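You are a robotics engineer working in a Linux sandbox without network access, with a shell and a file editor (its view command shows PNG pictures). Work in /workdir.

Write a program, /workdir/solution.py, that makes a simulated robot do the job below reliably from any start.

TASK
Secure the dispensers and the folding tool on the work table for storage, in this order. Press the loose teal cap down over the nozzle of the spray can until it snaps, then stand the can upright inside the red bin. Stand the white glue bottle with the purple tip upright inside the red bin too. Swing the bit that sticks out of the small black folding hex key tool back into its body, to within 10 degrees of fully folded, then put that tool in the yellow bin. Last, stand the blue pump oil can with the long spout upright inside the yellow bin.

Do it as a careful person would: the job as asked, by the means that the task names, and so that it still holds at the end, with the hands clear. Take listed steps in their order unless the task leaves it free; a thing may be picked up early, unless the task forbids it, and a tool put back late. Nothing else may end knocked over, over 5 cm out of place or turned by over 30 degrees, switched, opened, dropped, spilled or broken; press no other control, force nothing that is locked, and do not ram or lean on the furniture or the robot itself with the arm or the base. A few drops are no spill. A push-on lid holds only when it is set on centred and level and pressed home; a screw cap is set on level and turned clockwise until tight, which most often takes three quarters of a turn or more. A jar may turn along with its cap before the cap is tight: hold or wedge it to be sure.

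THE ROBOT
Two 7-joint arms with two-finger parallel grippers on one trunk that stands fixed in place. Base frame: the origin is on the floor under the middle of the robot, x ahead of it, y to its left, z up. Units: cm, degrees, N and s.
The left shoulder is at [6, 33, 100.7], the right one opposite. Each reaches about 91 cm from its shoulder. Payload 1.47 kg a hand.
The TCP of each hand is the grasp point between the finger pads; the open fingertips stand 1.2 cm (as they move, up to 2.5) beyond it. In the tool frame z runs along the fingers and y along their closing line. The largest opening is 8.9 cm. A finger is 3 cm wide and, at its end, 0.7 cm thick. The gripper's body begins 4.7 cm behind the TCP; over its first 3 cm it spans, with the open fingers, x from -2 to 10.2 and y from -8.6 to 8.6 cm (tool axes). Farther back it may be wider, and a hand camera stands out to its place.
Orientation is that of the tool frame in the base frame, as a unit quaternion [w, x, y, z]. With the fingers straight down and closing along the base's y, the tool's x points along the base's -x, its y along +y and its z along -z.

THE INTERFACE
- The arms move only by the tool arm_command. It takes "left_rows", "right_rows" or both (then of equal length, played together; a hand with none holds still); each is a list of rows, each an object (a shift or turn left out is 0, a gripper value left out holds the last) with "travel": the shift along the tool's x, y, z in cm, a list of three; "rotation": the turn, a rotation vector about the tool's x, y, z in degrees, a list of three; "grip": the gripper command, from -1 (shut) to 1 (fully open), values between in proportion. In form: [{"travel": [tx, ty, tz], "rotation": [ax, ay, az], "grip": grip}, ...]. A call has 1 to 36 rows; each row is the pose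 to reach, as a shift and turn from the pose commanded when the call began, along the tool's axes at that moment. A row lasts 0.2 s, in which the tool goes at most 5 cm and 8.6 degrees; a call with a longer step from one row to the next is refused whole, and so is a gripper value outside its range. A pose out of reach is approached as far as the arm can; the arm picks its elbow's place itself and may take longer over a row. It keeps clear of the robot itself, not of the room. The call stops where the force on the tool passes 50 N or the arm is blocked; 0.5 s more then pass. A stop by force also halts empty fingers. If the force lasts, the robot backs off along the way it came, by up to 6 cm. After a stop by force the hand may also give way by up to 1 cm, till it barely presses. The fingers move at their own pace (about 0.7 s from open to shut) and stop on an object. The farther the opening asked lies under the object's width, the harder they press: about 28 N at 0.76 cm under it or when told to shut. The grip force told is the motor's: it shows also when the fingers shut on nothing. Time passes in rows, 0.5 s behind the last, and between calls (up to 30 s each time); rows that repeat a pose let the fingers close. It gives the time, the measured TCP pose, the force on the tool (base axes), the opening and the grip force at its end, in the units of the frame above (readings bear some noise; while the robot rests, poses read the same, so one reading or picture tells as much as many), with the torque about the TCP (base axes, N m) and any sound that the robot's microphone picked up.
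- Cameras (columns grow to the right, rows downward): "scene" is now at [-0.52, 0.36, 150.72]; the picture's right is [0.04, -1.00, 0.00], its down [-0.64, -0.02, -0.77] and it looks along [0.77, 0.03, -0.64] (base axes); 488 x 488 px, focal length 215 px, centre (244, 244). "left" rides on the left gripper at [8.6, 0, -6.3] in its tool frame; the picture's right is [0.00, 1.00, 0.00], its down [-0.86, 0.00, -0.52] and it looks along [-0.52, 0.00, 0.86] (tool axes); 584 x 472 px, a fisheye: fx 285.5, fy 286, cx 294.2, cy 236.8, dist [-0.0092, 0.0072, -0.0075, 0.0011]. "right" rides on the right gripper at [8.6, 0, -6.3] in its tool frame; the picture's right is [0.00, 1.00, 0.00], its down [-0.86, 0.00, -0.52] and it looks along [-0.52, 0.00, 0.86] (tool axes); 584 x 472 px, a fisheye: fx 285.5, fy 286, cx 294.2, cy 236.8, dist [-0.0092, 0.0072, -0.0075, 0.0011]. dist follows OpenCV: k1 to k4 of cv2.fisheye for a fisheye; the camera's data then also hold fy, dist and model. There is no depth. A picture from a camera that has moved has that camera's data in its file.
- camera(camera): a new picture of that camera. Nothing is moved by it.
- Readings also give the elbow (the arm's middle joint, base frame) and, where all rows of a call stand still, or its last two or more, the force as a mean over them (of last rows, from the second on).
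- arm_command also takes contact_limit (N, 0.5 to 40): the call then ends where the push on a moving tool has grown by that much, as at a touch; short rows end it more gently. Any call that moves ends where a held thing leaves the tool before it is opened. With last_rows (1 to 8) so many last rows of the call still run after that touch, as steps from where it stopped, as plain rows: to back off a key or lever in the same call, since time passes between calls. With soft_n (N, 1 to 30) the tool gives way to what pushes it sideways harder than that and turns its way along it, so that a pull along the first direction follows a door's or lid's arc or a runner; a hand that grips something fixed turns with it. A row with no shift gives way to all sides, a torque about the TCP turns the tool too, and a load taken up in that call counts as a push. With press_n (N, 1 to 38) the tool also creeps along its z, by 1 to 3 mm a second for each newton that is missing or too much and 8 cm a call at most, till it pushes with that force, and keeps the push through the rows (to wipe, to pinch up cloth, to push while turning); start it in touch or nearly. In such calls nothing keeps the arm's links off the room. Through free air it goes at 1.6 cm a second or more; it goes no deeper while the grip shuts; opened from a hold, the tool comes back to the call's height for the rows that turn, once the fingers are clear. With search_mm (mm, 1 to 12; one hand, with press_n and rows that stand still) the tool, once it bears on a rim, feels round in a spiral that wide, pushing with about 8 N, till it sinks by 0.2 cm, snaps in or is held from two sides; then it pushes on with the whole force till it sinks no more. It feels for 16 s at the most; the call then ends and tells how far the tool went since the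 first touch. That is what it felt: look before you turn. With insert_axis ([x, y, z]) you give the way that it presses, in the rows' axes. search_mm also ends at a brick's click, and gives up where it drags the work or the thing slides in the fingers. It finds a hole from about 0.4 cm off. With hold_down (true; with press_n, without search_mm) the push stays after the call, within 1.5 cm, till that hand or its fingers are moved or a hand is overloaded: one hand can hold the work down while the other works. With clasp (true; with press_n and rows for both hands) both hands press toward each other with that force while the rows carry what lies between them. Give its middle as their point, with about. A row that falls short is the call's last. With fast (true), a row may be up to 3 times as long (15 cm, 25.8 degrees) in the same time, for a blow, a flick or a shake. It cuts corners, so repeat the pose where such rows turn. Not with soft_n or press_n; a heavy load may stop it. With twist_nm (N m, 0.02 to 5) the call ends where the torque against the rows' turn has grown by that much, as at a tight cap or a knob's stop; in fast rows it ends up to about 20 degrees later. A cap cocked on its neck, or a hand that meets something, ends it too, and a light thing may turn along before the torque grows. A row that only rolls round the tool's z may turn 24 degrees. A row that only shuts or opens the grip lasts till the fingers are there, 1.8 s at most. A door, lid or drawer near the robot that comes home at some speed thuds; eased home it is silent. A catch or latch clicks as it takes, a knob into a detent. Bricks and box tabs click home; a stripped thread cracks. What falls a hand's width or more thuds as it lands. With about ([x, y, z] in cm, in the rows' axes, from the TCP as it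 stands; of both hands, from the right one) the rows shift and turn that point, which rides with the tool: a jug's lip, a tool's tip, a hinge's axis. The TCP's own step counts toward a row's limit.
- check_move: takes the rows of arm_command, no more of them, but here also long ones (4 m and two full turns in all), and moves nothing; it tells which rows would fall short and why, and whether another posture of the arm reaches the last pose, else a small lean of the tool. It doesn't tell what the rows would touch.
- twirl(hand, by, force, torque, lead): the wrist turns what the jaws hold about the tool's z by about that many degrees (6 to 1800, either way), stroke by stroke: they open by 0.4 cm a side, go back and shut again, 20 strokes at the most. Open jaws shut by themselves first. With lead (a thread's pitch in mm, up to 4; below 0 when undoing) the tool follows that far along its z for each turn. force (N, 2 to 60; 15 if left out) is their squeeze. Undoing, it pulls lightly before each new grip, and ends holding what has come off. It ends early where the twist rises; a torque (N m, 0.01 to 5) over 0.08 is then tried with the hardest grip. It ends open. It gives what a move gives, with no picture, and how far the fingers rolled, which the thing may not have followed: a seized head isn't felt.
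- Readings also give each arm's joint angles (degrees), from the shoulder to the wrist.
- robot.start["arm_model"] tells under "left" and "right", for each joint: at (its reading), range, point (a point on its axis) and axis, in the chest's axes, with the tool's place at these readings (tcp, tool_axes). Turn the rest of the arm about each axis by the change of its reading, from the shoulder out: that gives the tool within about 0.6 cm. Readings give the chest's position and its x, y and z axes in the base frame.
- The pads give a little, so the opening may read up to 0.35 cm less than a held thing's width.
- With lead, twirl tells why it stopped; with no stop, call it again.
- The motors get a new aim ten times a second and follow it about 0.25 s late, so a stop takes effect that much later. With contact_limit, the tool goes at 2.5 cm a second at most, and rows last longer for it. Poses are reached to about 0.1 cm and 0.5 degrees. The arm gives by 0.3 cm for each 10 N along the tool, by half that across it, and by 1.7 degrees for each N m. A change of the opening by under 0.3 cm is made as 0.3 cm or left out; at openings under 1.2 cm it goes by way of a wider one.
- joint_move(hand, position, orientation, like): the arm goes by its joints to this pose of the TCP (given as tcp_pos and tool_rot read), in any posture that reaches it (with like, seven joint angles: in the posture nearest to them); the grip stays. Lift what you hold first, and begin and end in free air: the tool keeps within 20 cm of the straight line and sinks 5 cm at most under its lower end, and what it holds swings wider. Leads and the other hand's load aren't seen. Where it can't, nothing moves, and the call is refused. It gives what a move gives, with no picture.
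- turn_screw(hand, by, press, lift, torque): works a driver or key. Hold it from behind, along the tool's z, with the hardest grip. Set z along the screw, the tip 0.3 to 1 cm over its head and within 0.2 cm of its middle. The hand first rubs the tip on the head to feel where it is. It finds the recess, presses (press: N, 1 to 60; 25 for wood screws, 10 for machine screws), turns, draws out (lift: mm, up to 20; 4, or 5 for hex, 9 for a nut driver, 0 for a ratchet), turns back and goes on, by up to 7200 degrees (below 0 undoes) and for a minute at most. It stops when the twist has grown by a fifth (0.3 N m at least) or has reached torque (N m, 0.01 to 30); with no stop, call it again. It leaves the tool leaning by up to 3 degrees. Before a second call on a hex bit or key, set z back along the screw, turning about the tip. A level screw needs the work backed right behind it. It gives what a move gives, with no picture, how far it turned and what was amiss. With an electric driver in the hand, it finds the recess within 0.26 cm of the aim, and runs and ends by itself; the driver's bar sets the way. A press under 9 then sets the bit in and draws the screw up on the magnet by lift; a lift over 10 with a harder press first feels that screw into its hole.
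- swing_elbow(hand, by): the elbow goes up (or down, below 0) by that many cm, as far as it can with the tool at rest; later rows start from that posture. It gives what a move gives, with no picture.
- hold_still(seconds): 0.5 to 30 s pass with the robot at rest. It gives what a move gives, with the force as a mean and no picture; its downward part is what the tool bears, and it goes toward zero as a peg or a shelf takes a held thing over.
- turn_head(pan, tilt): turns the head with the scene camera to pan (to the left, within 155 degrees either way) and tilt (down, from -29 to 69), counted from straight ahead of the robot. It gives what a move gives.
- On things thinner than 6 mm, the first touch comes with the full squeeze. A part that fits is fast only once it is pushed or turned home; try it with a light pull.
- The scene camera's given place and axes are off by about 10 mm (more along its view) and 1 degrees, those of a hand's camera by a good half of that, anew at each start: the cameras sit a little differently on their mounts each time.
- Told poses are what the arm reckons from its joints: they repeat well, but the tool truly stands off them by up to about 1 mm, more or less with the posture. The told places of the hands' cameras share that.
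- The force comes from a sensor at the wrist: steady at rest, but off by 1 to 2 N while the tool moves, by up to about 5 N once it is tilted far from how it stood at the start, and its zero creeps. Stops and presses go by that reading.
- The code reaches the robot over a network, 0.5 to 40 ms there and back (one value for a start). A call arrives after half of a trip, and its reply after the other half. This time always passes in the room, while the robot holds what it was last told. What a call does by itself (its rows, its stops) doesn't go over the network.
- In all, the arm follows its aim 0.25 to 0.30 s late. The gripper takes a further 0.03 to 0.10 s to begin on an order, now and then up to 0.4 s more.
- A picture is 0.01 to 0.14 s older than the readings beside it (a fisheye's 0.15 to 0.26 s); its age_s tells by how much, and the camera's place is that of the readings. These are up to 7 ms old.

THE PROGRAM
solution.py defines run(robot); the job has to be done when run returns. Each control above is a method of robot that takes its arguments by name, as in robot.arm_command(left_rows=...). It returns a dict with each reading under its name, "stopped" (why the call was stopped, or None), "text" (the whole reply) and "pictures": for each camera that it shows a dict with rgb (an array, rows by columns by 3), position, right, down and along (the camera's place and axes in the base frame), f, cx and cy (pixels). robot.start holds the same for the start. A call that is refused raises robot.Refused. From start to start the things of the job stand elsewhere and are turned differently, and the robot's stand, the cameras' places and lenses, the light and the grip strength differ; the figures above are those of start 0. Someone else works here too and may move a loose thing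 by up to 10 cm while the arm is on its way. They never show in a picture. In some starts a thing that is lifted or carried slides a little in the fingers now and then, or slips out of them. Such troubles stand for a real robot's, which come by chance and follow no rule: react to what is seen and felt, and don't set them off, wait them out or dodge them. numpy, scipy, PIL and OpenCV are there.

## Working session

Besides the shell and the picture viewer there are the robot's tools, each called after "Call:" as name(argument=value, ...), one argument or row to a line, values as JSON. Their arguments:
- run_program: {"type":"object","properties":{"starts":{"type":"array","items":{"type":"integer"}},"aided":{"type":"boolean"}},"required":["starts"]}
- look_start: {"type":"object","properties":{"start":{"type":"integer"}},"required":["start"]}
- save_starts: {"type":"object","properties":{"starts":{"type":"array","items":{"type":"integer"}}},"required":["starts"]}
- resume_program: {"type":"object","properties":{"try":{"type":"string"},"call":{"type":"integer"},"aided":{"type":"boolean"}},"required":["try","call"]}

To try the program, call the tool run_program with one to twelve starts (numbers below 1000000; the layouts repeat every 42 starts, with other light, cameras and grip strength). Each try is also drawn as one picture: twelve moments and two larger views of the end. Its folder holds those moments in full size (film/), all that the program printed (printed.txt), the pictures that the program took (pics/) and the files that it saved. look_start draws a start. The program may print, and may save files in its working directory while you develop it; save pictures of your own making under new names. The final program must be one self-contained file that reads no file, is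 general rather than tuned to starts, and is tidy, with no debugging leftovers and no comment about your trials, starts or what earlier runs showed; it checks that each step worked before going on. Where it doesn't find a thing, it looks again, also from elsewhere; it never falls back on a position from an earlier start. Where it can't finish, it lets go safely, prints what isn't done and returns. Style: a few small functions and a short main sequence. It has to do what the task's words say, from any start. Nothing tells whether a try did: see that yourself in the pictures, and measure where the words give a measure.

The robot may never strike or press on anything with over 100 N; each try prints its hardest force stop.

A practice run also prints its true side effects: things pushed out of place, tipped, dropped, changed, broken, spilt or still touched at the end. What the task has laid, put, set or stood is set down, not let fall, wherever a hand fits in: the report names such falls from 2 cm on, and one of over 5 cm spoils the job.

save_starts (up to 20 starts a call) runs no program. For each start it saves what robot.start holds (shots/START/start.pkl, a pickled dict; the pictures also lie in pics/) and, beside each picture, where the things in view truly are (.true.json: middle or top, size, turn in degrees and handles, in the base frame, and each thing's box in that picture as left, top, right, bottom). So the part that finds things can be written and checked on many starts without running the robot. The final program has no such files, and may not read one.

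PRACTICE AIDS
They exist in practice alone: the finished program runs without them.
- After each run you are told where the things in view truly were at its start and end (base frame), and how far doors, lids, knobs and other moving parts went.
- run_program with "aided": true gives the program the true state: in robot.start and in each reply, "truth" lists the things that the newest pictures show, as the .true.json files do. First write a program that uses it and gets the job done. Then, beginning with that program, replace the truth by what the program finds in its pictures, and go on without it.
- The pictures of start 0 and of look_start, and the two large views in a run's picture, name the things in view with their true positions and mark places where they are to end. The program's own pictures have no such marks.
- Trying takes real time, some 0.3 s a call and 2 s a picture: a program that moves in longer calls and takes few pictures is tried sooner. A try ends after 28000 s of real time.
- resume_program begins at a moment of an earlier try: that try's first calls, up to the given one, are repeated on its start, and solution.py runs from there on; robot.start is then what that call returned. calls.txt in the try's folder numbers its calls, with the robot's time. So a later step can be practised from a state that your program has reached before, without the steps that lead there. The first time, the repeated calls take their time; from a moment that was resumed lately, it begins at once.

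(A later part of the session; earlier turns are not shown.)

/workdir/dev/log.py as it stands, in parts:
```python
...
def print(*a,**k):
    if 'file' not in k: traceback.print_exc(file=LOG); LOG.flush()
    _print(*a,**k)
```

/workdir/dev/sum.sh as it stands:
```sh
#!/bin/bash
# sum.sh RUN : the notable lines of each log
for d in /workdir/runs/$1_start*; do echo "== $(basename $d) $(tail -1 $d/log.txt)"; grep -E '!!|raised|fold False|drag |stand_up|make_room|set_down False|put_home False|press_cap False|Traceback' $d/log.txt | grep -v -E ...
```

Call:
run_program(
  starts=[92,93,94,95,96,97,98,99,100,101,102],
  aided=true,
)

```text
start 92: the program ran to its end; ended at 512 s after 317 calls; force stops 0; side effects: none; picture: runs/043_start92/film.png
truly, at the start (base frame, cm): contact cleaner can middle [59.8, 9.8, 79.6], turned -176.0 degrees; parts bin top [65.1, -12.9, 71.9], turned -88.0 degrees; glue bottle middle [68.3, -27.4, 80.2], turned 155.0 degrees; folding hex key tool middle [69.6, 14.6, 72.6], turned 166.0 degrees; parts bin middle [67.4, 42.2, 77.7], turned -148.0 degrees; oil can middle [64.3, -56.4, 80.8], turned -104.0 degrees; parts bin middle [65.1, -12.9, 77.7], turned -88.0 degrees
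truly, at the end (base frame, cm): contact cleaner can middle [59.0, -13.4, 80.0], turned -174.0 degrees; glue bottle middle [66.9, -12.8, 80.6], turned 164.0 degrees; folding hex key tool middle [63.5, 46.4, 73.0], turned 137.0 degrees; parts bin middle [67.4, 42.2, 77.7], turned -148.0 degrees; oil can middle [66.5, 39.8, 81.2], turned -10.0 degrees; grey fan plug middle [60.0, -72.5, 93.0], turned -180.0 degrees; lid middle [59.0, -13.4, 87.2], turned 91.0 degrees
truly, parts that move: fold-out cross-head bit turns from 0 (shut) to 180 (open) degrees: 178 at the start, -0 to 178 on the way, 0.1 at the end; six millimetre hex key turns from 0 (shut) to 180 (open) degrees: 0 at the start, 0 to 3.3 on the way, 3.3 at the end; five millimetre hex key turns from 0 (shut) to 180 (open) degrees: 0 at the start, 0 to 3.4 on the way, 3.4 at the end; three millimetre hex key turns from 0 (shut) to 180 (open) degrees: 0 at the start, 0 to 4.3 on the way, 4.3 at the end; two millimetre hex key turns from 0 (shut) to 180 (open) degrees: 0 at the start, 0 to 3.7 on the way, 3.7 at the end; four millimetre hex key turns from 0 (shut) to 180 (open) degrees: 0 at the start, 0 to 3.4 on the way, 3.4 at the end; hand vacuum switch turns from -11 (shut) to 11 (open) degrees: -11 at the start, -11 to -11 on the way, -11 at the end; fan rotor turns from 0 (shut) to 360 (open) degrees: -0 at the start, -0 to -0 on the way, -0 at the end

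start 93: the program ran to its end; ended at 456 s after 299 calls; force stops 0; side effects: none; picture: runs/043_start93/film.png
truly, at the start (base frame, cm): contact cleaner can middle [51.4, 12.7, 79.6], turned -137.0 degrees; glue bottle middle [59.7, -26.9, 80.2], turned -22.0 degrees; folding hex key tool middle [65.7, 17.4, 72.6], turned 167.0 degrees; parts bin middle [56.2, 45.2, 77.7], turned 0.0 degrees; oil can middle [58.2, -52.8, 80.8], turned 71.0 degrees; parts bin top [56.2, 45.2, 71.9], turned 0.0 degrees; lid middle [52.0, 23.0, 73.8], turned 90.0 degrees; parts bin middle [58.0, -10.0, 77.7], turned 180.0 degrees; spare nozzle wheel middle [61.5, -17.5, 72.4], turned 180.0 degrees
truly, at the end (base frame, cm): contact cleaner can middle [57.9, -3.7, 80.0], turned -137.0 degrees; parts bin top [58.0, -10.0, 71.9], turned -180.0 degrees; glue bottle middle [57.8, -11.7, 80.6], turned -16.0 degrees; fold-out cross-head bit middle [56.7, 40.8, 73.1], turned to 0.1 degrees (shut 0.0, open 180.0); folding hex key tool middle [58.0, 40.6, 73.0], turned 89.0 degrees; parts bin middle [56.2, 45.2, 77.7], turned 0.0 degrees; oil can middle [58.1, 46.2, 81.2], turned 126.0 degrees; grey fan plug middle [50.0, -72.5, 93.0], turned 180.0 degrees
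truly, parts that move: fold-out cross-head bit turns from 0 (shut) to 180 (open) degrees: 178 at the start, -0 to 178 on the way, 0.1 at the end; six millimetre hex key turns from 0 (shut) to 180 (open) degrees: 0 at the start, 0 to 0.1 on the way, 0.1 at the end; five millimetre hex key turns from 0 (shut) to 180 (open) degrees: 0 at the start, 0 to 0.1 on the way, 0.1 at the end; four millimetre hex key turns from 0 (shut) to 180 (open) degrees: 0 at the start, 0 to 0.1 on the way, 0.1 at the end; hand vacuum switch turns from -11 (shut) to 11 (open) degrees: -11 at the start, -11 to -11 on the way, -11 at the end; three millimetre hex key turns from 0 (shut) to 180 (open) degrees: 0 at the start, 0 to 0.1 on the way, 0.1 at the end; two millimetre hex key turns from 0 (shut) to 180 (open) degrees: 0 at the start, 0 to 0.1 on the way, 0.1 at the end; dust cup release button slides from 0 (shut) to 3 (open) mm: -0 at the start, -0 to -0 on the way, -0 at the end

start 94: the program ran to its end; ended at 612 s after 383 calls; force stops 0; side effects: none; picture: runs/043_start94/film.png
truly, at the start (base frame, cm): contact cleaner can middle [60.2, 6.7, 79.6], turned 130.0 degrees; parts bin top [65.2, -8.8, 71.9], turned 82.0 degrees; glue bottle middle [58.9, -36.7, 80.2], turned 79.0 degrees; folding hex key tool middle [71.9, 18.1, 72.6], turned -45.0 degrees; parts bin middle [64.1, 38.6, 77.7], turned -33.0 degrees; oil can middle [74.0, -32.8, 80.8], turned 100.0 degrees; parts bin top [64.1, 38.6, 71.9], turned -33.0 degrees; lid middle [62.0, 18.0, 73.8], turned 90.0 degrees; parts bin middle [65.2, -8.8, 77.7], turned 82.0 degrees
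truly, at the end (base frame, cm): contact cleaner can middle [71.7, -9.7, 80.0], turned 132.0 degrees; glue bottle middle [62.9, -8.6, 80.6], turned 68.0 degrees; fold-out cross-head bit middle [61.5, 35.1, 72.9], turned to -0.0 degrees (shut 0.0, open 180.0); folding hex key tool middle [60.3, 35.7, 73.0], turned 57.0 degrees; parts bin middle [64.1, 38.6, 77.7], turned -33.0 degrees; oil can middle [69.7, 42.9, 81.2], turned -171.0 degrees; parts bin top [64.1, 38.6, 71.9], turned -33.0 degrees
truly, parts that move: fold-out cross-head bit turns from 0 (shut) to 180 (open) degrees: 178 at the start, -0 to 178 on the way, -0 at the end; six millimetre hex key turns from 0 (shut) to 180 (open) degrees: 0 at the start, 0 to 9.8 on the way, 9.6 at the end; five millimetre hex key turns from 0 (shut) to 180 (open) degrees: 0 at the start, 0 to 9.7 on the way, 9.6 at the end; four millimetre hex key turns from 0 (shut) to 180 (open) degrees: 0 at the start, 0 to 10.7 on the way, 10.5 at the end; two millimetre hex key turns from 0 (shut) to 180 (open) degrees: 0 at the start, 0 to 8.1 on the way, 8 at the end; three millimetre hex key turns from 0 (shut) to 180 (open) degrees: 0 at the start, 0 to 9 on the way, 8.9 at the end; hand vacuum switch turns from -11 (shut) to 11 (open) degrees: -11 at the start, -11 to -11 on the way, -11 at the end; dust cup release button slides from 0 (shut) to 3 (open) mm: -0 at the start, -0 to -0 on the way, -0 at the end

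start 95: the program ran to its end; ended at 529 s after 342 calls; force stops 0; side effects: none; picture: runs/043_start95/film.png
truly, at the start (base frame, cm): contact cleaner can middle [53.2, 5.8, 79.6], turned 14.0 degrees; parts bin top [62.3, -10.6, 71.9], turned 101.0 degrees; glue bottle middle [54.2, -33.3, 80.2], turned -119.0 degrees; folding hex key tool middle [69.1, 5.5, 72.6], turned -135.0 degrees; parts bin middle [63.5, 39.4, 77.7], turned -33.0 degrees; oil can middle [56.4, -61.1, 80.8], turned -66.0 degrees; parts bin top [63.5, 39.4, 71.9], turned -33.0 degrees
truly, at the end (base frame, cm): contact cleaner can middle [68.5, -9.6, 80.0], turned 14.0 degrees; glue bottle middle [59.6, -9.2, 80.6], turned -110.0 degrees; fold-out cross-head bit middle [61.2, 32.8, 72.9], turned to 5.8 degrees (shut 0.0, open 180.0); folding hex key tool middle [61.1, 34.2, 73.0], turned -169.0 degrees; parts bin middle [63.5, 39.4, 77.7], turned -33.0 degrees; oil can middle [64.0, 40.4, 81.2], turned 21.0 degrees; parts bin top [63.5, 39.4, 71.9], turned -33.0 degrees; grey fan plug middle [55.0, -77.5, 93.0], turned 180.0 degrees
truly, parts that move: fold-out cross-head bit turns from 0 (shut) to 180 (open) degrees: 178 at the start, -0 to 178 on the way, 5.8 at the end; six millimetre hex key turns from 0 (shut) to 180 (open) degrees: 0 at the start, 0 to 2.7 on the way, 2.7 at the end; five millimetre hex key turns from 0 (shut) to 180 (open) degrees: 0 at the start, 0 to 2.7 on the way, 2.7 at the end; four millimetre hex key turns from 0 (shut) to 180 (open) degrees: 0 at the start, 0 to 2.9 on the way, 2.9 at the end; two millimetre hex key turns from 0 (shut) to 180 (open) degrees: 0 at the start, 0 to 6.3 on the way, 6.3 at the end; hand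 vacuum switch turns from -11 (shut) to 11 (open) degrees: -11 at the start, -11 to -11 on the way, -11 at the end; fan rotor turns from 0 (shut) to 360 (open) degrees: -0 at the start, -0 to -0 on the way, -0 at the end; three millimetre hex key turns from 0 (shut) to 180 (open) degrees: 0 at the start, 0 to 5.6 on the way, 5.6 at the end

start 96: the program ran to its end; ended at 460 s after 293 calls; force stops 0; side effects: none; picture: runs/043_start96/film.png
truly, at the start (base frame, cm): contact cleaner can middle [54.4, 14.5, 79.6], turned -79.0 degrees; parts bin top [62.7, -13.8, 71.9], turned -95.0 degrees; glue bottle middle [56.7, -31.9, 80.2], turned 138.0 degrees; fold-out cross-head bit middle [64.1, 14.9, 72.5], turned to 178.0 degrees (shut 0.0, open 180.0); folding hex key tool middle [68.1, 11.5, 72.6], turned 52.0 degrees; parts bin middle [62.4, 41.4, 77.7], turned 86.0 degrees; oil can middle [60.1, -55.8, 80.8], turned -44.0 degrees; parts bin top [62.4, 41.4, 71.9], turned 86.0 degrees; lid middle [57.0, 23.0, 73.8], turned 90.0 degrees; parts bin middle [62.7, -13.8, 77.7], turned -95.0 degrees
truly, at the end (base frame, cm): contact cleaner can middle [56.3, -13.2, 80.0], turned -84.0 degrees; glue bottle middle [64.2, -14.2, 80.6], turned 161.0 degrees; fold-out cross-head bit middle [66.8, 41.6, 73.1], turned to 0.1 degrees (shut 0.0, open 180.0); folding hex key tool middle [67.1, 42.9, 73.0], turned 177.0 degrees; parts bin middle [62.4, 41.4, 77.7], turned 86.0 degrees; oil can middle [56.1, 39.7, 81.2], turned 44.0 degrees; parts bin top [62.4, 41.4, 71.9], turned 86.0 degrees; grey fan plug middle [55.0, -72.5, 93.0], turned 180.0 degrees; lid middle [56.3, -13.2, 87.2], turned 84.0 degrees
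truly, parts that move: fold-out cross-head bit turns from 0 (shut) to 180 (open) degrees: 178 at the start, -0 to 178 on the way, 0.1 at the end; five millimetre hex key turns from 0 (shut) to 180 (open) degrees: 0 at the start, 0 to 0.1 on the way, 0.1 at the end; six millimetre hex key turns from 0 (shut) to 180 (open) degrees: 0 at the start, 0 to 0.1 on the way, 0.1 at the end; four millimetre hex key turns from 0 (shut) to 180 (open) degrees: 0 at the start, 0 to 0.1 on the way, 0.1 at the end; three millimetre hex key turns from 0 (shut) to 180 (open) degrees: 0 at the start, 0 to 0.1 on the way, 0.1 at the end; fan rotor turns from 0 (shut) to 360 (open) degrees: -0 at the start, -0 to -0 on the way, -0 at the end; hand vacuum switch turns from -11 (shut) to 11 (open) degrees: -11 at the start, -11 to -11 on the way, -11 at the end; two millimetre hex key turns from 0 (shut) to 180 (open) degrees: 0 at the start, 0 to 0.1 on the way, 0.1 at the end

start 97: the program ran to its end; ended at 462 s after 298 calls; force stops 0; side effects: none; picture: runs/043_start97/film.png
truly, at the start (base frame, cm): contact cleaner can middle [40.5, 8.0, 79.6], turned -40.0 degrees; parts bin top [41.1, -10.9, 71.9], turned -105.0 degrees; glue bottle middle [48.0, -28.2, 80.2], turned 142.0 degrees; fold-out cross-head bit middle [45.9, 24.5, 72.5], turned to 178.0 degrees (shut 0.0, open 180.0); folding hex key tool middle [47.5, 19.5, 72.6], turned 20.0 degrees; parts bin middle [42.5, 43.1, 77.7], turned 34.0 degrees; oil can middle [57.7, -52.7, 80.8], turned -38.0 degrees; parts bin top [42.5, 43.1, 71.9], turned 34.0 degrees; parts bin middle [41.1, -10.9, 77.7], turned -105.0 degrees; spare nozzle wheel middle [49.2, -9.4, 72.4], turned -105.0 degrees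; spare nozzle wheel middle [48.5, -14.9, 72.4], turned -105.0 degrees; lid middle [37.0, 23.0, 73.8], turned 90.0 degrees; hand vacuum cord middle [62.6, -12.5, 72.1]
truly, at the end (base frame, cm): contact cleaner can middle [35.5, -9.3, 80.0], turned -35.0 degrees; glue bottle middle [42.3, -13.3, 80.6], turned 135.0 degrees; fold-out cross-head bit middle [45.4, 39.2, 73.1], turned to 0.9 degrees (shut 0.0, open 180.0); folding hex key tool middle [45.0, 37.9, 73.0], turned -10.0 degrees; parts bin middle [42.5, 43.1, 77.7], turned 34.0 degrees; oil can middle [40.6, 49.2, 81.2], turned -104.0 degrees; parts bin top [42.5, 43.1, 71.9], turned 34.0 degrees; grey fan plug middle [35.0, -72.5, 93.0], turned -180.0 degrees; two millimetre hex key middle [44.5, 40.2, 73.1], turned to 0.1 degrees (shut 0.0, open 180.0); four millimetre hex key middle [43.7, 36.1, 73.0], turned to 0.1 degrees (shut 0.0, open 180.0); three millimetre hex key middle [46.3, 39.8, 73.1], turned to 0.1 degrees (shut 0.0, open 180.0); five millimetre hex key middle [44.3, 35.9, 73.0], turned to 0.1 degrees (shut 0.0, open 180.0); six millimetre hex key middle [45.2, 35.8, 73.0], turned to 0.1 degrees (shut 0.0, open 180.0); lid middle [35.5, -9.3, 87.2], turned 95.0 degrees
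truly, parts that move: fold-out cross-head bit turns from 0 (shut) to 180 (open) degrees: 178 at the start, -0 to 178 on the way, 0.9 at the end; five millimetre hex key turns from 0 (shut) to 180 (open) degrees: 0 at the start, 0 to 0.1 on the way, 0.1 at the end; six millimetre hex key turns from 0 (shut) to 180 (open) degrees: 0 at the start, 0 to 0.1 on the way, 0.1 at the end; hand vacuum switch turns from -11 (shut) to 11 (open) degrees: -11 at the start, -11 to -11 on the way, -11 at the end; fan rotor turns from 0 (shut) to 360 (open) degrees: -0 at the start, -0 to -0 on the way, -0 at the end; four millimetre hex key turns from 0 (shut) to 180 (open) degrees: 0 at the start, 0 to 0.1 on the way, 0.1 at the end; three millimetre hex key turns from 0 (shut) to 180 (open) degrees: 0 at the start, 0 to 0.1 on the way, 0.1 at the end; two millimetre hex key turns from 0 (shut) to 180 (open) degrees: 0 at the start, 0 to 0.1 on the way, 0.1 at the end

start 98: the program ran to its end; ended at 542 s after 350 calls; force stops 0; side effects: none; picture: runs/043_start98/film.png
truly, at the start (base frame, cm): contact cleaner can middle [66.9, 20.7, 79.6], turned -5.0 degrees; parts bin top [61.2, -8.8, 71.9], turned 117.0 degrees; glue bottle middle [60.5, -27.3, 80.2], turned -165.0 degrees; folding hex key tool middle [72.3, 10.4, 72.6], turned 10.0 degrees; parts bin middle [65.9, 43.9, 77.7], turned 16.0 degrees; oil can middle [78.6, -57.7, 80.8], turned 66.0 degrees; lid middle [57.0, 23.0, 73.8], turned 90.0 degrees
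truly, at the end (base frame, cm): contact cleaner can middle [67.1, -6.0, 80.0], turned -2.0 degrees; parts bin top [61.2, -8.8, 71.9], turned 117.0 degrees; glue bottle middle [59.8, -9.5, 80.6], turned 162.0 degrees; fold-out cross-head bit middle [66.9, 39.5, 73.1], turned to 0.1 degrees (shut 0.0, open 180.0); folding hex key tool middle [68.1, 38.8, 73.0], turned 65.0 degrees; parts bin middle [65.9, 43.9, 77.7], turned 16.0 degrees; oil can middle [65.1, 43.7, 81.2], turned 70.0 degrees; grey fan plug middle [55.0, -72.5, 93.0], turned -180.0 degrees
truly, parts that move: fold-out cross-head bit turns from 0 (shut) to 180 (open) degrees: 178 at the start, -0 to 178 on the way, 0.1 at the end; five millimetre hex key turns from 0 (shut) to 180 (open) degrees: 0 at the start, 0 to 0.1 on the way, 0.1 at the end; six millimetre hex key turns from 0 (shut) to 180 (open) degrees: 0 at the start, 0 to 0.1 on the way, 0.1 at the end; four millimetre hex key turns from 0 (shut) to 180 (open) degrees: 0 at the start, 0 to 0.1 on the way, 0.1 at the end; two millimetre hex key turns from 0 (shut) to 180 (open) degrees: 0 at the start, 0 to 0.1 on the way, 0.1 at the end; fan rotor turns from 0 (shut) to 360 (open) degrees: -0 at the start, -0 to -0 on the way, -0 at the end; hand vacuum switch turns from -11 (shut) to 11 (open) degrees: -11 at the start, -11 to -11 on the way, -11 at the end; three millimetre hex key turns from 0 (shut) to 180 (open) degrees: 0 at the start, 0 to 0.1 on the way, 0.1 at the end

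start 99: the program ran to its end; ended at 546 s after 348 calls; force stops 0; side effects: none; picture: runs/043_start99/film.png
truly, at the start (base frame, cm): contact cleaner can middle [63.1, 11.1, 79.6], turned -97.0 degrees; parts bin top [59.9, -6.3, 71.9], turned 120.0 degrees; glue bottle middle [53.6, -30.0, 80.2], turned 25.0 degrees; folding hex key tool middle [71.8, 16.3, 72.6], turned -29.0 degrees; parts bin middle [64.0, 45.8, 77.7], turned 5.0 degrees; oil can middle [65.4, -57.4, 80.8], turned -73.0 degrees; parts bin middle [59.9, -6.3, 77.7], turned 120.0 degrees; spare nozzle wheel middle [55.2, -13.1, 72.4], turned 120.0 degrees
truly, at the end (base frame, cm): contact cleaner can middle [65.1, -3.3, 80.0], turned -97.0 degrees; parts bin top [59.9, -6.3, 71.9], turned 120.0 degrees; glue bottle middle [59.4, -8.9, 80.6], turned 29.0 degrees; folding hex key tool middle [63.5, 39.9, 73.0], turned 140.0 degrees; parts bin middle [64.0, 45.8, 77.7], turned 5.0 degrees; oil can middle [60.7, 46.5, 81.2], turned 59.0 degrees; parts bin top [64.0, 45.8, 71.9], turned 5.0 degrees; grey fan plug middle [55.0, -72.5, 93.0], turned -180.0 degrees
truly, parts that move: fold-out cross-head bit turns from 0 (shut) to 180 (open) degrees: 178 at the start, -0 to 178 on the way, 0.1 at the end; five millimetre hex key turns from 0 (shut) to 180 (open) degrees: 0 at the start, 0 to 0.1 on the way, 0.1 at the end; six millimetre hex key turns from 0 (shut) to 180 (open) degrees: 0 at the start, 0 to 0.1 on the way, 0.1 at the end; four millimetre hex key turns from 0 (shut) to 180 (open) degrees: 0 at the start, 0 to 0.1 on the way, 0.1 at the end; fan rotor turns from 0 (shut) to 360 (open) degrees: -0 at the start, -0 to -0 on the way, -0 at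 the end; hand vacuum switch turns from -11 (shut) to 11 (open) degrees: -11 at the start, -11 to -11 on the way, -11 at the end; three millimetre hex key turns from 0 (shut) to 180 (open) degrees: 0 at the start, 0 to 0.1 on the way, 0.1 at the end; two millimetre hex key turns from 0 (shut) to 180 (open) degrees: 0 at the start, 0 to 0.1 on the way, 0.1 at the end

start 100: the program ran to its end; ended at 455 s after 293 calls; force stops 0; side effects: none; picture: runs/043_start100/film.png
truly, at the start (base frame, cm): contact cleaner can middle [59.1, 4.4, 79.6], turned 139.0 degrees; parts bin top [58.0, -15.0, 71.9], turned 180.0 degrees; glue bottle middle [53.6, -31.6, 80.2], turned 175.0 degrees; folding hex key tool middle [68.4, 12.7, 72.6], turned 2.0 degrees; parts bin middle [60.3, 42.3, 77.7], turned 76.0 degrees; oil can middle [53.0, -56.0, 80.8], turned -167.0 degrees; lid middle [52.0, 18.0, 73.8], turned 90.0 degrees; parts bin middle [58.0, -15.0, 77.7], turned 180.0 degrees
truly, at the end (base frame, cm): contact cleaner can middle [57.7, -8.6, 80.0], turned 134.0 degrees; glue bottle middle [57.9, -17.4, 80.6], turned 180.0 degrees; fold-out cross-head bit middle [63.8, 38.2, 73.1], turned to 0.1 degrees (shut 0.0, open 180.0); folding hex key tool middle [64.3, 39.4, 73.0], turned 166.0 degrees; parts bin middle [60.3, 42.3, 77.7], turned 76.0 degrees; oil can middle [59.4, 44.7, 81.2], turned -146.0 degrees; parts bin top [60.3, 42.3, 71.9], turned 76.0 degrees; grey fan plug middle [50.0, -77.5, 93.0], turned 180.0 degrees
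truly, parts that move: fold-out cross-head bit turns from 0 (shut) to 180 (open) degrees: 178 at the start, -0 to 178 on the way, 0.1 at the end; four millimetre hex key turns from 0 (shut) to 180 (open) degrees: 0 at the start, 0 to 0.1 on the way, 0.1 at the end; five millimetre hex key turns from 0 (shut) to 180 (open) degrees: 0 at the start, 0 to 0.1 on the way, 0.1 at the end; six millimetre hex key turns from 0 (shut) to 180 (open) degrees: 0 at the start, 0 to 0.1 on the way, 0.1 at the end; hand vacuum switch turns from -11 (shut) to 11 (open) degrees: -11 at the start, -11 to -11 on the way, -11 at the end; fan rotor turns from 0 (shut) to 360 (open) degrees: -0 at the start, -0 to -0 on the way, -0 at the end; three millimetre hex key turns from 0 (shut) to 180 (open) degrees: 0 at the start, 0 to 0.1 on the way, 0.1 at the end; two millimetre hex key turns from 0 (shut) to 180 (open) degrees: 0 at the start, 0 to 0.1 on the way, 0.1 at the end

start 101: the program ran to its end; ended at 787 s after 480 calls; force stops 0; side effects: none; picture: runs/043_start101/film.png
truly, at the start (base frame, cm): contact cleaner can middle [42.6, 27.3, 79.6], turned -135.0 degrees; parts bin top [33.4, 1.5, 71.9], turned 5.0 degrees; glue bottle middle [34.8, -26.3, 80.2], turned -48.0 degrees; folding hex key tool middle [69.6, 20.5, 72.6], turned -32.0 degrees; parts bin middle [36.4, 48.7, 77.7], turned 3.0 degrees; oil can middle [41.4, -43.9, 80.8], turned 161.0 degrees; parts bin top [36.4, 48.7, 71.9], turned 3.0 degrees; lid middle [32.0, 28.0, 73.8], turned 90.0 degrees; parts bin middle [33.4, 1.5, 77.7], turned 5.0 degrees; hand vacuum cord middle [57.6, -7.5, 72.1]; silver hand vacuum middle [68.4, -9.3, 79.7], turned 85.0 degrees; spare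 nozzle wheel middle [34.7, 9.8, 72.4], turned 5.0 degrees; spare nozzle wheel middle [29.3, 8.7, 72.4], turned 5.0 degrees; black hand vacuum plug middle [59.5, 20.0, 73.4], turned -25.0 degrees; yellow desk fan middle [74.8, -30.2, 86.2], turned 89.0 degrees; fan rotor middle [76.4, -30.2, 87.0], turned to -0.0 degrees (shut 0.0, open 360.0)
truly, at the end (base frame, cm): contact cleaner can middle [34.0, -4.9, 80.0], turned -130.0 degrees; parts bin top [33.4, 1.5, 71.9], turned 5.0 degrees; glue bottle middle [35.3, 4.1, 80.6], turned 4.0 degrees; fold-out cross-head bit middle [38.7, 42.2, 73.1], turned to 0.1 degrees (shut 0.0, open 180.0); folding hex key tool middle [37.8, 43.2, 73.0], turned -131.0 degrees; parts bin middle [36.4, 48.7, 77.7], turned 4.0 degrees; oil can middle [39.7, 50.0, 81.2], turned 130.0 degrees; parts bin top [36.4, 48.7, 71.9], turned 4.0 degrees; grey fan plug middle [30.0, -67.5, 93.0], turned 180.0 degrees; six millimetre hex key middle [35.8, 44.1, 73.0], turned to 0.2 degrees (shut 0.0, open 180.0); five millimetre hex key middle [36.4, 44.8, 73.0], turned to 0.4 degrees (shut 0.0, open 180.0); four millimetre hex key middle [36.8, 45.3, 73.0], turned to 0.4 degrees (shut 0.0, open 180.0); fan cord middle [50.8, -54.3, 74.9]; lid middle [34.0, -4.9, 87.2], turned 44.0 degrees
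truly, parts that move: fan rotor turns from 0 (shut) to 360 (open) degrees: -0 at the start, -0 to -0 on the way, -0 at the end; fold-out cross-head bit turns from 0 (shut) to 180 (open) degrees: 178 at the start, -0 to 178 on the way, 0.1 at the end; five millimetre hex key turns from 0 (shut) to 180 (open) degrees: 0 at the start, 0 to 0.4 on the way, 0.4 at the end; six millimetre hex key turns from 0 (shut) to 180 (open) degrees: 0 at the start, 0 to 0.2 on the way, 0.2 at the end; three millimetre hex key turns from 0 (shut) to 180 (open) degrees: 0 at the start, 0 to 0.8 on the way, 0.8 at the end; hand vacuum switch turns from -11 (shut) to 11 (open) degrees: -11 at the start, -11 to -11 on the way, -11 at the end; dust cup release button slides from 0 (shut) to 3 (open) mm: -0 at the start, -0 to -0 on the way, -0 at the end; four millimetre hex key turns from 0 (shut) to 180 (open) degrees: 0 at the start, 0 to 0.4 on the way, 0.4 at the end

start 102: the program ran to its end; ended at 478 s after 298 calls; force stops 0; side effects: none; picture: runs/043_start102/film.png
truly, at the start (base frame, cm): contact cleaner can middle [52.7, 24.0, 79.6], turned 59.0 degrees; parts bin top [45.2, -1.7, 71.9], turned -168.0 degrees; glue bottle middle [37.9, -28.2, 80.2], turned -151.0 degrees; folding hex key tool middle [59.0, 11.6, 72.6], turned -2.0 degrees; parts bin middle [52.6, 49.5, 77.7], turned 168.0 degrees; oil can middle [64.7, -48.2, 80.8], turned 177.0 degrees; parts bin top [52.6, 49.5, 71.9], turned 168.0 degrees; lid middle [42.0, 28.0, 73.8], turned 90.0 degrees; parts bin middle [45.2, -1.7, 77.7], turned -168.0 degrees; spare nozzle wheel middle [45.0, -10.1, 72.4], turned -168.0 degrees; spare nozzle wheel middle [50.2, -8.3, 72.4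], turned -168.0 degrees
truly, at the end (base frame, cm): contact cleaner can middle [43.9, 4.4, 80.0], turned 52.0 degrees; parts bin top [45.2, -1.7, 71.9], turned -168.0 degrees; glue bottle middle [45.5, -3.4, 80.6], turned -92.0 degrees; fold-out cross-head bit middle [53.8, 53.7, 73.1], turned to 0.1 degrees (shut 0.0, open 180.0); folding hex key tool middle [53.2, 54.9, 73.0], turned -144.0 degrees; parts bin middle [52.6, 49.5, 77.7], turned 168.0 degrees; oil can middle [53.5, 42.8, 81.2], turned 127.0 degrees; grey fan plug middle [40.0, -67.5, 93.0], turned 180.0 degrees; six millimetre hex key middle [51.4, 56.2, 73.0], turned to 0.1 degrees (shut 0.0, open 180.0); five millimetre hex key middle [52.2, 56.8, 73.0], turned to 0.1 degrees (shut 0.0, open 180.0)
truly, parts that move: fold-out cross-head bit turns from 0 (shut) to 180 (open) degrees: 178 at the start, -0 to 178 on the way, 0.1 at the end; five millimetre hex key turns from 0 (shut) to 180 (open) degrees: 0 at the start, 0 to 0.1 on the way, 0.1 at the end; six millimetre hex key turns from 0 (shut) to 180 (open) degrees: 0 at the start, 0 to 0.1 on the way, 0.1 at the end; four millimetre hex key turns from 0 (shut) to 180 (open) degrees: 0 at the start, 0 to 0.1 on the way, 0.1 at the end; hand vacuum switch turns from -11 (shut) to 11 (open) degrees: -11 at the start, -11 to -11 on the way, -11 at the end; fan rotor turns from 0 (shut) to 360 (open) degrees: -0 at the start, -0 to -0 on the way, -0 at the end; three millimetre hex key turns from 0 (shut) to 180 (open) degrees: 0 at the start, 0 to 0.1 on the way, 0.1 at the end; two millimetre hex key turns from 0 (shut) to 180 (open) degrees: 0 at the start, 0 to 0.1 on the way, 0.1 at the end
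```

```bash
cd /workdir; dev/sum.sh 043 | cut -c1-190; cat runs/043_*/printed.txt
```

```text
== 043_start100 [293 455s] real 999
== 043_start101 [480 786s] real 1595
[80 97s] make_room  (1s)
[267 394s]   !! arm_command stopped in row 1 (left hand): the held thing left the tool;  
[301 464s] fold False bit 0.0 keys [0.2, 0.2, 0.5, 0.2, 0.2] depth [np.float64(1.06)] (0s)
[337 545s] fold False bit 0.2 keys [0.3, 0.0, 0.6, 0.3, 0.3] depth [np.float64(1.04)] (0s)
== 043_start102 [298 478s] real 942
== 043_start92 [317 512s] real 1039
[179 268s]   !! arm_command stopped in row 1 (left hand): the held thing left the tool;  
[182 272s] fold raised Lost('the tool is not in the fingers')
== 043_start93 [299 456s] real 956
== 043_start94 [383 612s] real 1272
[198 316s]   !! refused joint_move it found no way there; nothing moved
[221 352s]   !! arm_command stopped in row 8 (left hand): the held thing left the tool;  
[245 387s]   !! arm_command stopped in row 5 (left hand): the held thing left the tool;  
[248 391s] fold raised Lost('the tool is not in the fingers')
== 043_start95 [342 529s] real 1093
[181 262s]   !! arm_command stopped in row 7 (left hand): the held thing left the tool;  
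[184 265s] fold raised Lost('the tool is not in the fingers')
[204 296s]   !! arm_command stopped in row 3 (left hand): the held thing left the tool;  
== 043_start96 [293 460s] real 984
== 043_start97 [298 462s] real 913
== 043_start98 [350 542s] real 1139
[264 400s] grab raised Lost('something is in the way to the oil can')
[314 482s]   !! arm_command stopped in row 4 (left hand): the held thing left the tool;  
== 043_start99 [348 546s] real 1136
[259 405s]   !! arm_command stopped in row 3 (right hand): the held thing left the tool; 
[312 491s]   !! arm_command stopped in row 5 (left hand): the held thing left the tool;  
```

```bash
cd /workdir; sed -n '/^\[18[4-9]/,/^\[26/p' runs/043_start95/log.txt | grep -v -E 'hold|  way' | cut -c1-170 | head -40; echo; sed -n '/^\[30[0-9]/,$p' runs/043_start98/log.txt | cut -c1-170 | head -40
```

```text
[184 265s] carry raised Lost('the tool is not in the fingers')
[184 265s] fold raised Lost('the tool is not in the fingers')
[190 272s]   see yellow bin n2 q 0.86 [63.38 39.34 71.64] face 0.45/0.00 yaw -123 tilt 0 moved 0.0 err [-0.12 -0.06] -0.3 ttilt 0
[196 277s]   see tool n2 q 0.83 [66.82 10.63 71.64] face 0.90/0.26 yaw -126 tilt 0 bit 0.65 keys 0.08 tbit 170.6 moved 1.1 err [-0.08  0.23] 0.2 ttilt 1
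[196 277s] plan tool folding left grasp [6] gap 3.0 (4s)
[201 289s]   see tool n1 q 0.73 [66.98 10.55 71.64] face 0.51/0.31 yaw -126 tilt 0 bit 0.10 keys 0.08 tbit 170.6 moved 0.2 err [0.08 0.15] -0.3 ttilt 1
[203 295s] grab l [67.24 11.24 74.84] w 4.13 F [ 0.  -0.1  0.6] q [ 28  49  -4  84 -24  46  96] (0s)
[204 296s]   !! arm_command stopped in row 3 (left hand): the held thing left the tool;  
[205 297s]   let_go tool w 0.0 z 2.86 at [67.26 11.14]
[207 300s] pick raised Lost('the tool is not in the fingers')
[213 306s]   see yellow bin n2 q 0.83 [63.37 39.33 71.64] face 0.45/0.00 yaw -123 tilt 0 moved 0.0 err [-0.13 -0.07] -0.2 ttilt 0
[219 312s]   see tool n2 q 0.86 [66.89 10.74 71.64] face 0.91/0.22 yaw -127 tilt 0 bit 0.65 keys 0.08 tbit 175.4 moved 0.2 err [-0.11  0.34] -0.8 ttilt 1
[219 312s] plan tool folding left grasp [6] gap 3.0 (3s)
[224 323s]   see tool n1 q 0.72 [67.09 10.65 71.64] face 1.49/0.32 yaw -126 tilt 0 bit 1.12 keys 0.06 tbit 175.4 moved 0.2 err [0.09 0.25] 0.0 ttilt 1
[226 327s] grab l [67.36 11.32 74.86] w 4.13 F [-0.4  0.2  1.1] q [ 27  49  -4  85 -24  45  95] (0s)
[227 329s] pick l [67.28 11.3  77.54] w 4.13 F [ 0.1 -0.1 -1.2] q [ 28  46  -4  85 -24  47  94] (0s)
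[228 331s] carry l [67.23 15.64 77.63] w 4.13 F [ 0.1 -0.4 -1. ] q [ 27  48  -7  81 -18  56 107] (0s)
[230 335s] carry l [67.8  18.08 86.33] w 4.13 F [ 1.   0.1 -1.5] q [-15  52  22  70  30  76  65] (0s)
[232 345s]   sweep at [67.   15.   85.88] pitch 68 yaw -105
[238 365s] fold True bit 5.7 keys [2.7, 2.6, 2.8, 6.2, 5.5] depth [np.float64(1.73)] (0s)
[239 369s] carry l [70.5  12.88 77.75] w 4.13 F [ 0.  -0.4 -0.7] q [ 26  52  -5  74 -20  54  95] (0s)
[240 372s]   let_go tool w 4.1 z 0.04 at [70.4  12.69]
[242 375s] set_down True l [70.37 12.69 98.6 ] w 5.15 F [ 0.1 -0.1  0. ] q [ 27  42  -6  56 -16  80  86] (0s)
[242 375s] put_aside  (0s)
[248 381s]   see yellow bin n2 q 0.85 [63.36 39.33 71.64] face 0.46/0.00 yaw -123 tilt 0 moved 0.0 err [-0.14 -0.07] -0.2 ttilt 0
[254 386s]   see tool n2 q 0.87 [70.16 12.08 71.64] face 0.33/0.25 yaw 61 tilt 0 bit 0.01 keys 0.09 tbit 5.8 moved 0.1 err [0.16 0.18] -178.9 ttilt 1
[254 386s] plan tool homes left grasp [7] gap 3.0 (4s)
[259 399s]   see tool n1 q 0.75 [70.05 12.08 71.64] face 0.43/0.30 yaw 61 tilt 0 bit 0.02 keys 0.10 tbit 5.8 moved 0.1 err [0.05 0.18] -178.9 ttilt 1
[261 404s] grab l [69.84 11.48 74.86] w 4.1 F [ 1.  -0.2  0.3] q [   9   68    1   49   28   75 -119] (0s)

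[303 459s]   see oil can n2 q 0.77 [65.99  7.73 71.45] face 0.79/0.07 yaw 61 tilt 1 moved 1.6 err [-0.06  0.11] 1.0 ttilt 0
[303 459s]   see fallen oil can n2 q 0.76 lean 1 ttilt 0 err [-0.07 -0.01 -0.42]
[303 459s] plan oil can homes left grasp [2] gap 1.8 (3s)
[308 473s]   see oil can n1 q 0.68 [65.94  7.44 71.41] face 0.36/0.00 yaw 62 tilt 1 moved 0.3 err [-0.11 -0.17] 2.1 ttilt 0
[310 477s] grab l [65.19  6.15 88.03] w 0.86 F [1.2 0.5 2. ] q [ 35  42  -2  74 -31  69 108] (0s)
[310 477s]   hold oil can l w 0.86 F [1.2 0.5 2. ] z -0.02
[311 479s]   hold oil can l w 0.86 F [ 0.7 -0.3 -3. ] z 2.72
[311 479s] pick l [65.2   6.16 90.77] w 0.86 F [ 0.7 -0.3 -3. ] q [ 36  41  -2  71 -31  73 106] (0s)
[311 479s]   hold oil can l w 0.86 F [ 0.7 -0.3 -3. ] z 2.72
[311 479s] carry l [65.2   6.16 90.77] w 0.86 F [ 0.7 -0.3 -3. ] q [ 36  41  -2  71 -31  73 106] (0s)
[313 480s]   see yellow bin n1 q 0.76 [65.5  43.99 71.45] face 0.03/0.00 yaw -72 tilt 0 moved 0.3 err [-0.4   0.09] 1.5 ttilt 0
[313 480s]   way oil can rows 25 high 21 top 16 x 16/16/16 m 25
[314 482s]   !! arm_command stopped in row 4 (left hand): the held thing left the tool;  
[314 482s]   hold oil can l w 0.0 F [0.8 0.  1.3] z 14.67
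[315 483s]   let_go oil can w 0.0 z 14.63 at [65.15  6.76]
[317 485s] carry raised Lost('the oil can is not in the fingers')
[317 485s] set_down raised Lost('the oil can is not in the fingers')
[317 485s] put_home raised Lost('the oil can is not in the fingers')
[323 492s]   see yellow bin n2 q 0.88 [65.83 43.95 71.45] face 0.69/0.00 yaw -74 tilt 0 moved 0.0 err [-0.07  0.05] -0.2 ttilt 0
[329 497s]   see oil can n2 q 0.74 [65.41  6.62 71.45] face 0.78/0.06 yaw 63 tilt 0 moved 1.8 err [-0.1   0.04] 0.2 ttilt 0
[329 497s]   see fallen oil can n2 q 0.79 lean 1 ttilt 0 err [-0.09 -0.04 -0.44]
[329 497s] plan oil can homes left grasp [2] gap 1.3 (3s)
[334 510s]   see oil can n1 q 0.69 [65.4   6.46 71.42] face 0.38/0.00 yaw 65 tilt 1 moved 0.2 err [-0.11 -0.12] 1.8 ttilt 0
[336 515s] grab l [64.75  5.13 88.03] w 0.86 F [ 1.1 -0.1  1.1] q [ 36  44  -1  71 -30  72 109] (0s)
[336 515s]   hold oil can l w 0.86 F [ 1.1 -0.1  1.1] z -0.02
[337 516s]   hold oil can l w 0.86 F [ 0.3  0.1 -2.8] z 2.79
[337 516s] pick l [64.65  5.09 90.84] w 0.86 F [ 0.3  0.1 -2.8] q [ 36  43  -1  68 -30  76 108] (0s)
[337 516s]   hold oil can l w 0.86 F [ 0.3  0.1 -2.8] z 2.79
[337 516s] carry l [64.65  5.09 90.84] w 0.86 F [ 0.3  0.1 -2.8] q [ 36  43  -1  68 -30  76 108] (0s)
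[339 517s]   see yellow bin n1 q 0.82 [65.77 44.11 71.45] face 0.06/0.00 yaw -75 tilt 0 moved 0.2 err [-0.13  0.21] -0.6 ttilt 0
[339 517s]   way oil can rows 24 high 20 top 16 x 15/16/16 m 19
[340 523s]   hold oil can l w 0.86 F [ 0.9 -0.9 -2.2] z 3.22
[340 523s] carry l [65.9  46.28 91.27] w 0.86 F [ 0.9 -0.9 -2.2] q [  9  23 -16 103 -30  45  84] (0s)
[341 525s]   hold oil can l w 0.86 F [ 0.6  0.1 -1.9] z 1.53
[341 525s]   let_go oil can w 0.86 z 1.52 at [65.83 46.2 ]
[343 528s] set_down True l [ 65.75  46.39 105.06] w 1.84 F [0.6 0.1 0.9] q [  7  16 -12  90 -27  64  75] (0s)
[343 528s] put_home True (1s)
[349 534s]   see oil can n2 q 0.57 [65.71 46.32 71.86] face 0.72/0.42 yaw 70 tilt 1 moved 1.6 err [-0.38 -0.1 ] 0.2 ttilt 0
[349 534s]   see fallen oil can n2 q 0.28 lean 83 ttilt 0 err [ 4.27  6.24 -7.17]
[350 542s] real 1139
```

```bash
cd /workdir; sed -n '/^\[26[0-9]/,/^\[39/p' runs/043_start101/log.txt | grep -v -E '  way|yellow bin n' | cut -c1-175 | head -70
```

```text
[261 386s]   see tool n1 q 0.71 [49.04 18.7  71.61] face 0.44/0.41 yaw -90 tilt 0 bit 0.01 keys 0.07 tbit 0.1 moved 0.1 err [0.04 0.3 ] 0.1 ttilt 1
[263 390s] grab l [49.14 19.32 74.86] w 4.07 F [-0.1 -0.1 -0.2] q [ 31  29  -3 119 -32  52 142] (0s)
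[263 390s]   hold tool l w 4.07 F [-0.1 -0.1 -0.2] z 0.04
[264 391s]   hold tool l w 4.16 F [ 0.   0.  -0.2] z 2.82
[264 391s] pick l [49.07 19.31 77.64] w 4.16 F [ 0.   0.  -0.2] q [ 31  25  -2 119 -31  56 140] (0s)
[264 391s]   hold tool l w 4.16 F [ 0.   0.  -0.2] z 2.82
[264 391s] carry l [49.07 19.31 77.64] w 4.16 F [ 0.   0.  -0.2] q [ 31  25  -2 119 -31  56 140] (0s)
[267 394s]   !! arm_command stopped in row 1 (left hand): the held thing left the tool;  
[267 394s]   hold tool l w 0.0 F [ 0.  -0.1 -0.5] z 3.32
[268 394s]   let_go tool w 0.0 z 3.32 at [48.84 19.97]
[270 398s] carry raised Lost('the tool is not in the fingers')
[270 398s] set_down raised Lost('the tool is not in the fingers')
[270 398s] put_home raised Lost('the tool is not in the fingers')
[282 410s]   see tool n2 q 0.86 [49.13 19.8  71.61] face 0.35/0.36 yaw -75 tilt 0 bit 0.00 keys 0.07 tbit 1.0 moved 0.6 err [0.13 0.1 ] -1.1 ttilt 1
[282 410s] plan tool folding left grasp [7] gap 2.7 (6s)
[287 422s]   see tool n1 q 0.65 [48.94 20.05 71.61] face 0.47/0.35 yaw -74 tilt 0 bit 0.01 keys 0.08 tbit 1.0 moved 0.3 err [-0.06  0.35] -0.2 ttilt 1
[289 427s] grab l [48.97 20.47 74.86] w 4.11 F [ 0.7 -0.2 -0.1] q [ 27  31  -1 114 -26  59 149] (0s)
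[289 427s]   hold tool l w 4.11 F [ 0.7 -0.2 -0.1] z 0.04
[290 428s]   hold tool l w 4.11 F [ 0.3 -0.3 -2.1] z 2.74
[290 428s] pick l [48.97 20.43 77.56] w 4.11 F [ 0.3 -0.3 -2.1] q [ 27  28  -1 114 -25  62 148] (0s)
[291 432s]   hold tool l w 4.07 F [ 0.3 -0.5 -1.8] z 2.9
[291 432s] carry l [52.06 -2.3  77.72] w 4.07 F [ 0.3 -0.5 -1.8] q [ 42  47   7  82 -32  72 138] (0s)
[293 436s]   hold tool l w 4.07 F [ 0.4 -0.4 -2. ] z 6.07
[293 436s] carry l [52.89  0.15 80.89] w 4.07 F [ 0.4 -0.4 -2. ] q [ -6  35  34 111  32  38  72] (0s)
[295 445s]   sweep at [52.   -3.   80.25] pitch 68 yaw -105
[301 464s]   hold tool l w 4.07 F [ 0.4 -0.4 -2. ] z 6.07
[301 464s] fold False bit 0.0 keys [0.2, 0.2, 0.5, 0.2, 0.2] depth [np.float64(1.06)] (0s)
[302 468s]   hold tool l w 4.07 F [ 0.4  0.  -1.9] z 2.86
[302 468s] carry l [49.08 18.94 77.68] w 4.07 F [ 0.4  0.  -1.9] q [ 34  25  -5 118 -29  56 140] (0s)
[303 470s]   hold tool l w 4.07 F [ 0.5 -0.3 -1.6] z 1.06
[303 470s]   let_go tool w 4.07 z 1.06 at [49.05 18.87]
[305 473s] set_down True l [48.94 18.82 98.48] w 5.13 F [ 0.3 -0.1 -0.3] q [ 35   7  -4 107 -25  83 128] (0s)
[305 473s] put_aside  (0s)
[317 485s]   see tool n2 q 0.86 [49.15 19.02 71.61] face 0.37/0.31 yaw 91 tilt 0 bit 0.01 keys 0.08 tbit 0.0 moved 0.8 err [0.15 0.22] -179.2 ttilt 1
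[317 485s] plan tool folding left grasp [7] gap 3.0 (5s)
[322 497s]   see tool n1 q 0.71 [49.13 18.74 71.61] face 0.52/0.48 yaw 90 tilt 0 bit 0.01 keys 0.12 tbit 0.0 moved 0.3 err [ 0.13 -0.06] 179.6 ttilt 1
[324 502s] grab l [49.26 18.23 74.79] w 4.11 F [ 0.5  0.  -0.3] q [   7   22    4  132   57   34 -130] (0s)
[324 502s]   hold tool l w 4.11 F [ 0.5  0.  -0.3] z -0.03
[325 503s]   hold tool l w 4.11 F [ 0.3 -0.3 -2.2] z 2.86
[325 503s] pick l [49.09 18.32 77.68] w 4.11 F [ 0.3 -0.3 -2.2] q [   7   17    3  133   54   36 -125] (0s)
[327 512s]   hold tool l w 4.07 F [ 0.3  0.  -1.1] z 2.91
[327 512s] carry l [52.26 -2.32 77.73] w 4.07 F [ 0.3  0.  -1.1] q [ 87  71 -65  80  34  74 101] (0s)
[329 517s]   hold tool l w 4.07 F [ 0.5 -0.1 -1.9] z 5.87
[329 517s] carry l [52.75  0.11 80.69] w 4.07 F [ 0.5 -0.1 -1.9] q [ 65  43 -51 106  79  72  51] (0s)
[331 526s]   sweep at [52.   -3.   80.25] pitch 68 yaw -105
[337 545s]   hold tool l w 4.07 F [ 0.5 -0.1 -1.9] z 5.87
[337 545s] fold False bit 0.2 keys [0.3, 0.0, 0.6, 0.3, 0.3] depth [np.float64(1.04)] (0s)
[338 548s]   hold tool l w 4.07 F [ 0.4 -0.1 -1.7] z 2.88
[338 548s] carry l [49.14 18.91 77.7 ] w 4.07 F [ 0.4 -0.1 -1.7] q [ 95  65 -74 117  41  61  90] (0s)
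[339 550s]   hold tool l w 4.07 F [ 0.3  0.2 -0.3] z 0.73
[339 550s]   let_go tool w 4.07 z 0.71 at [49.07 18.81]
[341 554s] set_down True l [49.01 18.82 98.65] w 5.17 F [ 0.2  0.  -0.7] q [102  54 -96 107  24  83  88] (0s)
[341 554s] put_aside  (0s)
[353 566s]   see tool n2 q 0.82 [49.21 18.74 71.61] face 0.48/0.36 yaw 89 tilt 0 bit 0.00 keys 0.14 tbit 0.2 moved 0.7 err [0.11 0.14] -1.1 ttilt 1
[353 566s] plan tool folding left grasp [7] gap 3.0 (5s)
[358 578s]   see tool n1 q 0.67 [49.15 18.41 71.61] face 0.64/0.40 yaw 90 tilt 0 bit 0.01 keys 0.17 tbit 0.2 moved 0.3 err [ 0.05 -0.19] -0.3 ttilt 1
[360 583s] grab l [49.15 17.97 74.82] w 4.11 F [ 1.  -0.1 -0.1] q [   6   22    5  131   55   35 -130] (0s)
[360 583s]   hold tool l w 4.11 F [ 1.  -0.1 -0.1] z 0.0
[361 584s]   hold tool l w 4.11 F [ 0.8  0.  -2.3] z 2.82
[361 584s] pick l [49.24 18.06 77.64] w 4.11 F [ 0.8  0.  -2.3] q [   6   18    4  132   52   37 -126] (0s)
[363 593s]   hold tool l w 4.11 F [-0.2  0.4 -1.4] z 2.78
[363 593s] carry l [52.2 -2.3 77.6] w 4.11 F [-0.2  0.4 -1.4] q [ 88  71 -65  80  34  73 101] (0s)
[365 598s]   hold tool l w 4.11 F [ 0.6  0.3 -1.9] z 6.04
[365 598s] carry l [52.8   0.16 80.86] w 4.11 F [ 0.6  0.3 -1.9] q [ 65  43 -51 106  80  72  50] (0s)
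[367 607s]   sweep at [52.   -3.   80.25] pitch 68 yaw -105
[373 626s]   hold tool l w 4.11 F [ 0.6  0.3 -1.9] z 6.04
[373 626s] fold True bit 0.0 keys [0.3, 0.1, 0.7, 0.3, 0.3] depth [np.float64(1.73)] (0s)
[374 630s]   hold tool l w 4.07 F [ 0.6  0.4 -1.9] z 2.78
[374 630s] carry l [49.07 18.87 77.6 ] w 4.07 F [ 0.6  0.4 -1.9] q [ 95  65 -73 117  40  61  91] (0s)
[375 632s]   hold tool l w 4.07 F [ 0.   0.3 -0.3] z 0.43
```

```bash
cd /workdir; grep -h -E '\] fold (True|False)' runs/0[34]*/log.txt | sed -E 's/np.float64//; s/^\[[0-9]+ [0-9]+s\] //' | python -c "
import sys,re,ast
rows=[]
for l in sys.stdin:
    m=re.match(r'fold (\w+) bit (\S+) keys (\[.*?\]) depth \[\(?([^\])]*)',l)
    if m and m[2]!='None': rows.append((m[1],float(m[2]),ast.literal_eval(m[3]),m[4]))
print(len(rows))
for r in rows:
    if r[1]>1.5 or max(r[2] or [0])>2 or r[0]=='False': print(r)
import numpy as np
d=np.array([float(r[3]) for r in rows if r[0]=='True' and r[1]<1]); print(np.percentile(d,[0,5,50,95,100]))
"
```

```text
91
('True', 1.0, [0.0, 0.4, 5.0, 4.1, 3.7], '1.59')
('True', 1.9, [0.1, 0.1, 0.1, 0.1, 0.1], '1.74')
('True', 0.0, [9.3, 9.2, 11.1, 14.3, 9.7], '1.92')
('True', 0.0, [11.3, 10.1, 10.9, 10.5, 10.6], '1.58')
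('True', -0.0, [10.3, 10.7, 7.0, 12.2, 10.5], '1.82')
('False', 177.9, [0.0, 0.0, 0.0, 0.0, 0.0], '28.83')
('True', 0.0, [2.8, 0.8, 4.7, 0.1, 3.4], '1.88')
('False', 31.5, [0.1, 0.1, 0.1, 0.1, 0.1], '0.7')
('True', 6.7, [0.0, 1.4, 7.8, 7.6, 7.2], '1.77')
('True', 0.0, [7.5, 8.3, 8.6, 8.9, 8.9], '1.59')
('False', 180.0, [0.0, 0.0, 0.0, 0.0, 0.7], '2.93')
('False', 180.0, [0.0, 0.0, 0.0, 0.6, 4.7], '2.83')
('False', 180.0, [0.1, 0.1, 0.1, 0.7, 9.8], '2.98')
('True', 0.0, [2.1, 1.6, 2.7, 0.3, 1.5], '1.8')
('True', 0.0, [0.8, 0.4, 16.2, 0.8, 3.0], '1.72')
('True', 0.2, [0.0, 0.0, 16.3, 0.8, 3.1], '1.6')
('True', 0.0, [4.4, 5.6, 22.3, 8.3, 7.0], '1.89')
('True', 2.8, [0.1, 0.1, 0.1, 0.1, 0.1], '1.99')
('True', 0.0, [0.1, 0.1, 0.2, 6.8, 4.1], '1.92')
('True', 0.0, [4.9, 4.9, 4.9, 3.0, 2.8], '1.91')
('True', 0.0, [6.2, 6.8, 7.0, 6.5, 7.0], '1.65')
('True', 2.5, [0.0, 0.0, 2.7, 3.9, 2.1], '1.69')
('True', 0.0, [3.5, 3.8, 3.5, 4.3, 4.0], '1.61')
('True', 0.0, [3.9, 4.8, 3.8, 1.1, 1.0], '1.89')
('False', 0.0, [0.2, 0.2, 0.5, 0.2, 0.2], '1.06')
('False', 0.2, [0.3, 0.0, 0.6, 0.3, 0.3], '1.04')
('True', 0.0, [3.3, 3.3, 4.3, 3.7, 3.3], '1.81')
('True', -0.0, [9.7, 9.6, 10.6, 8.0, 8.9], '1.82')
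('True', 5.7, [2.7, 2.6, 2.8, 6.2, 5.5], '1.73')
[1.36  1.57  1.81  1.995 2.09 ]
```

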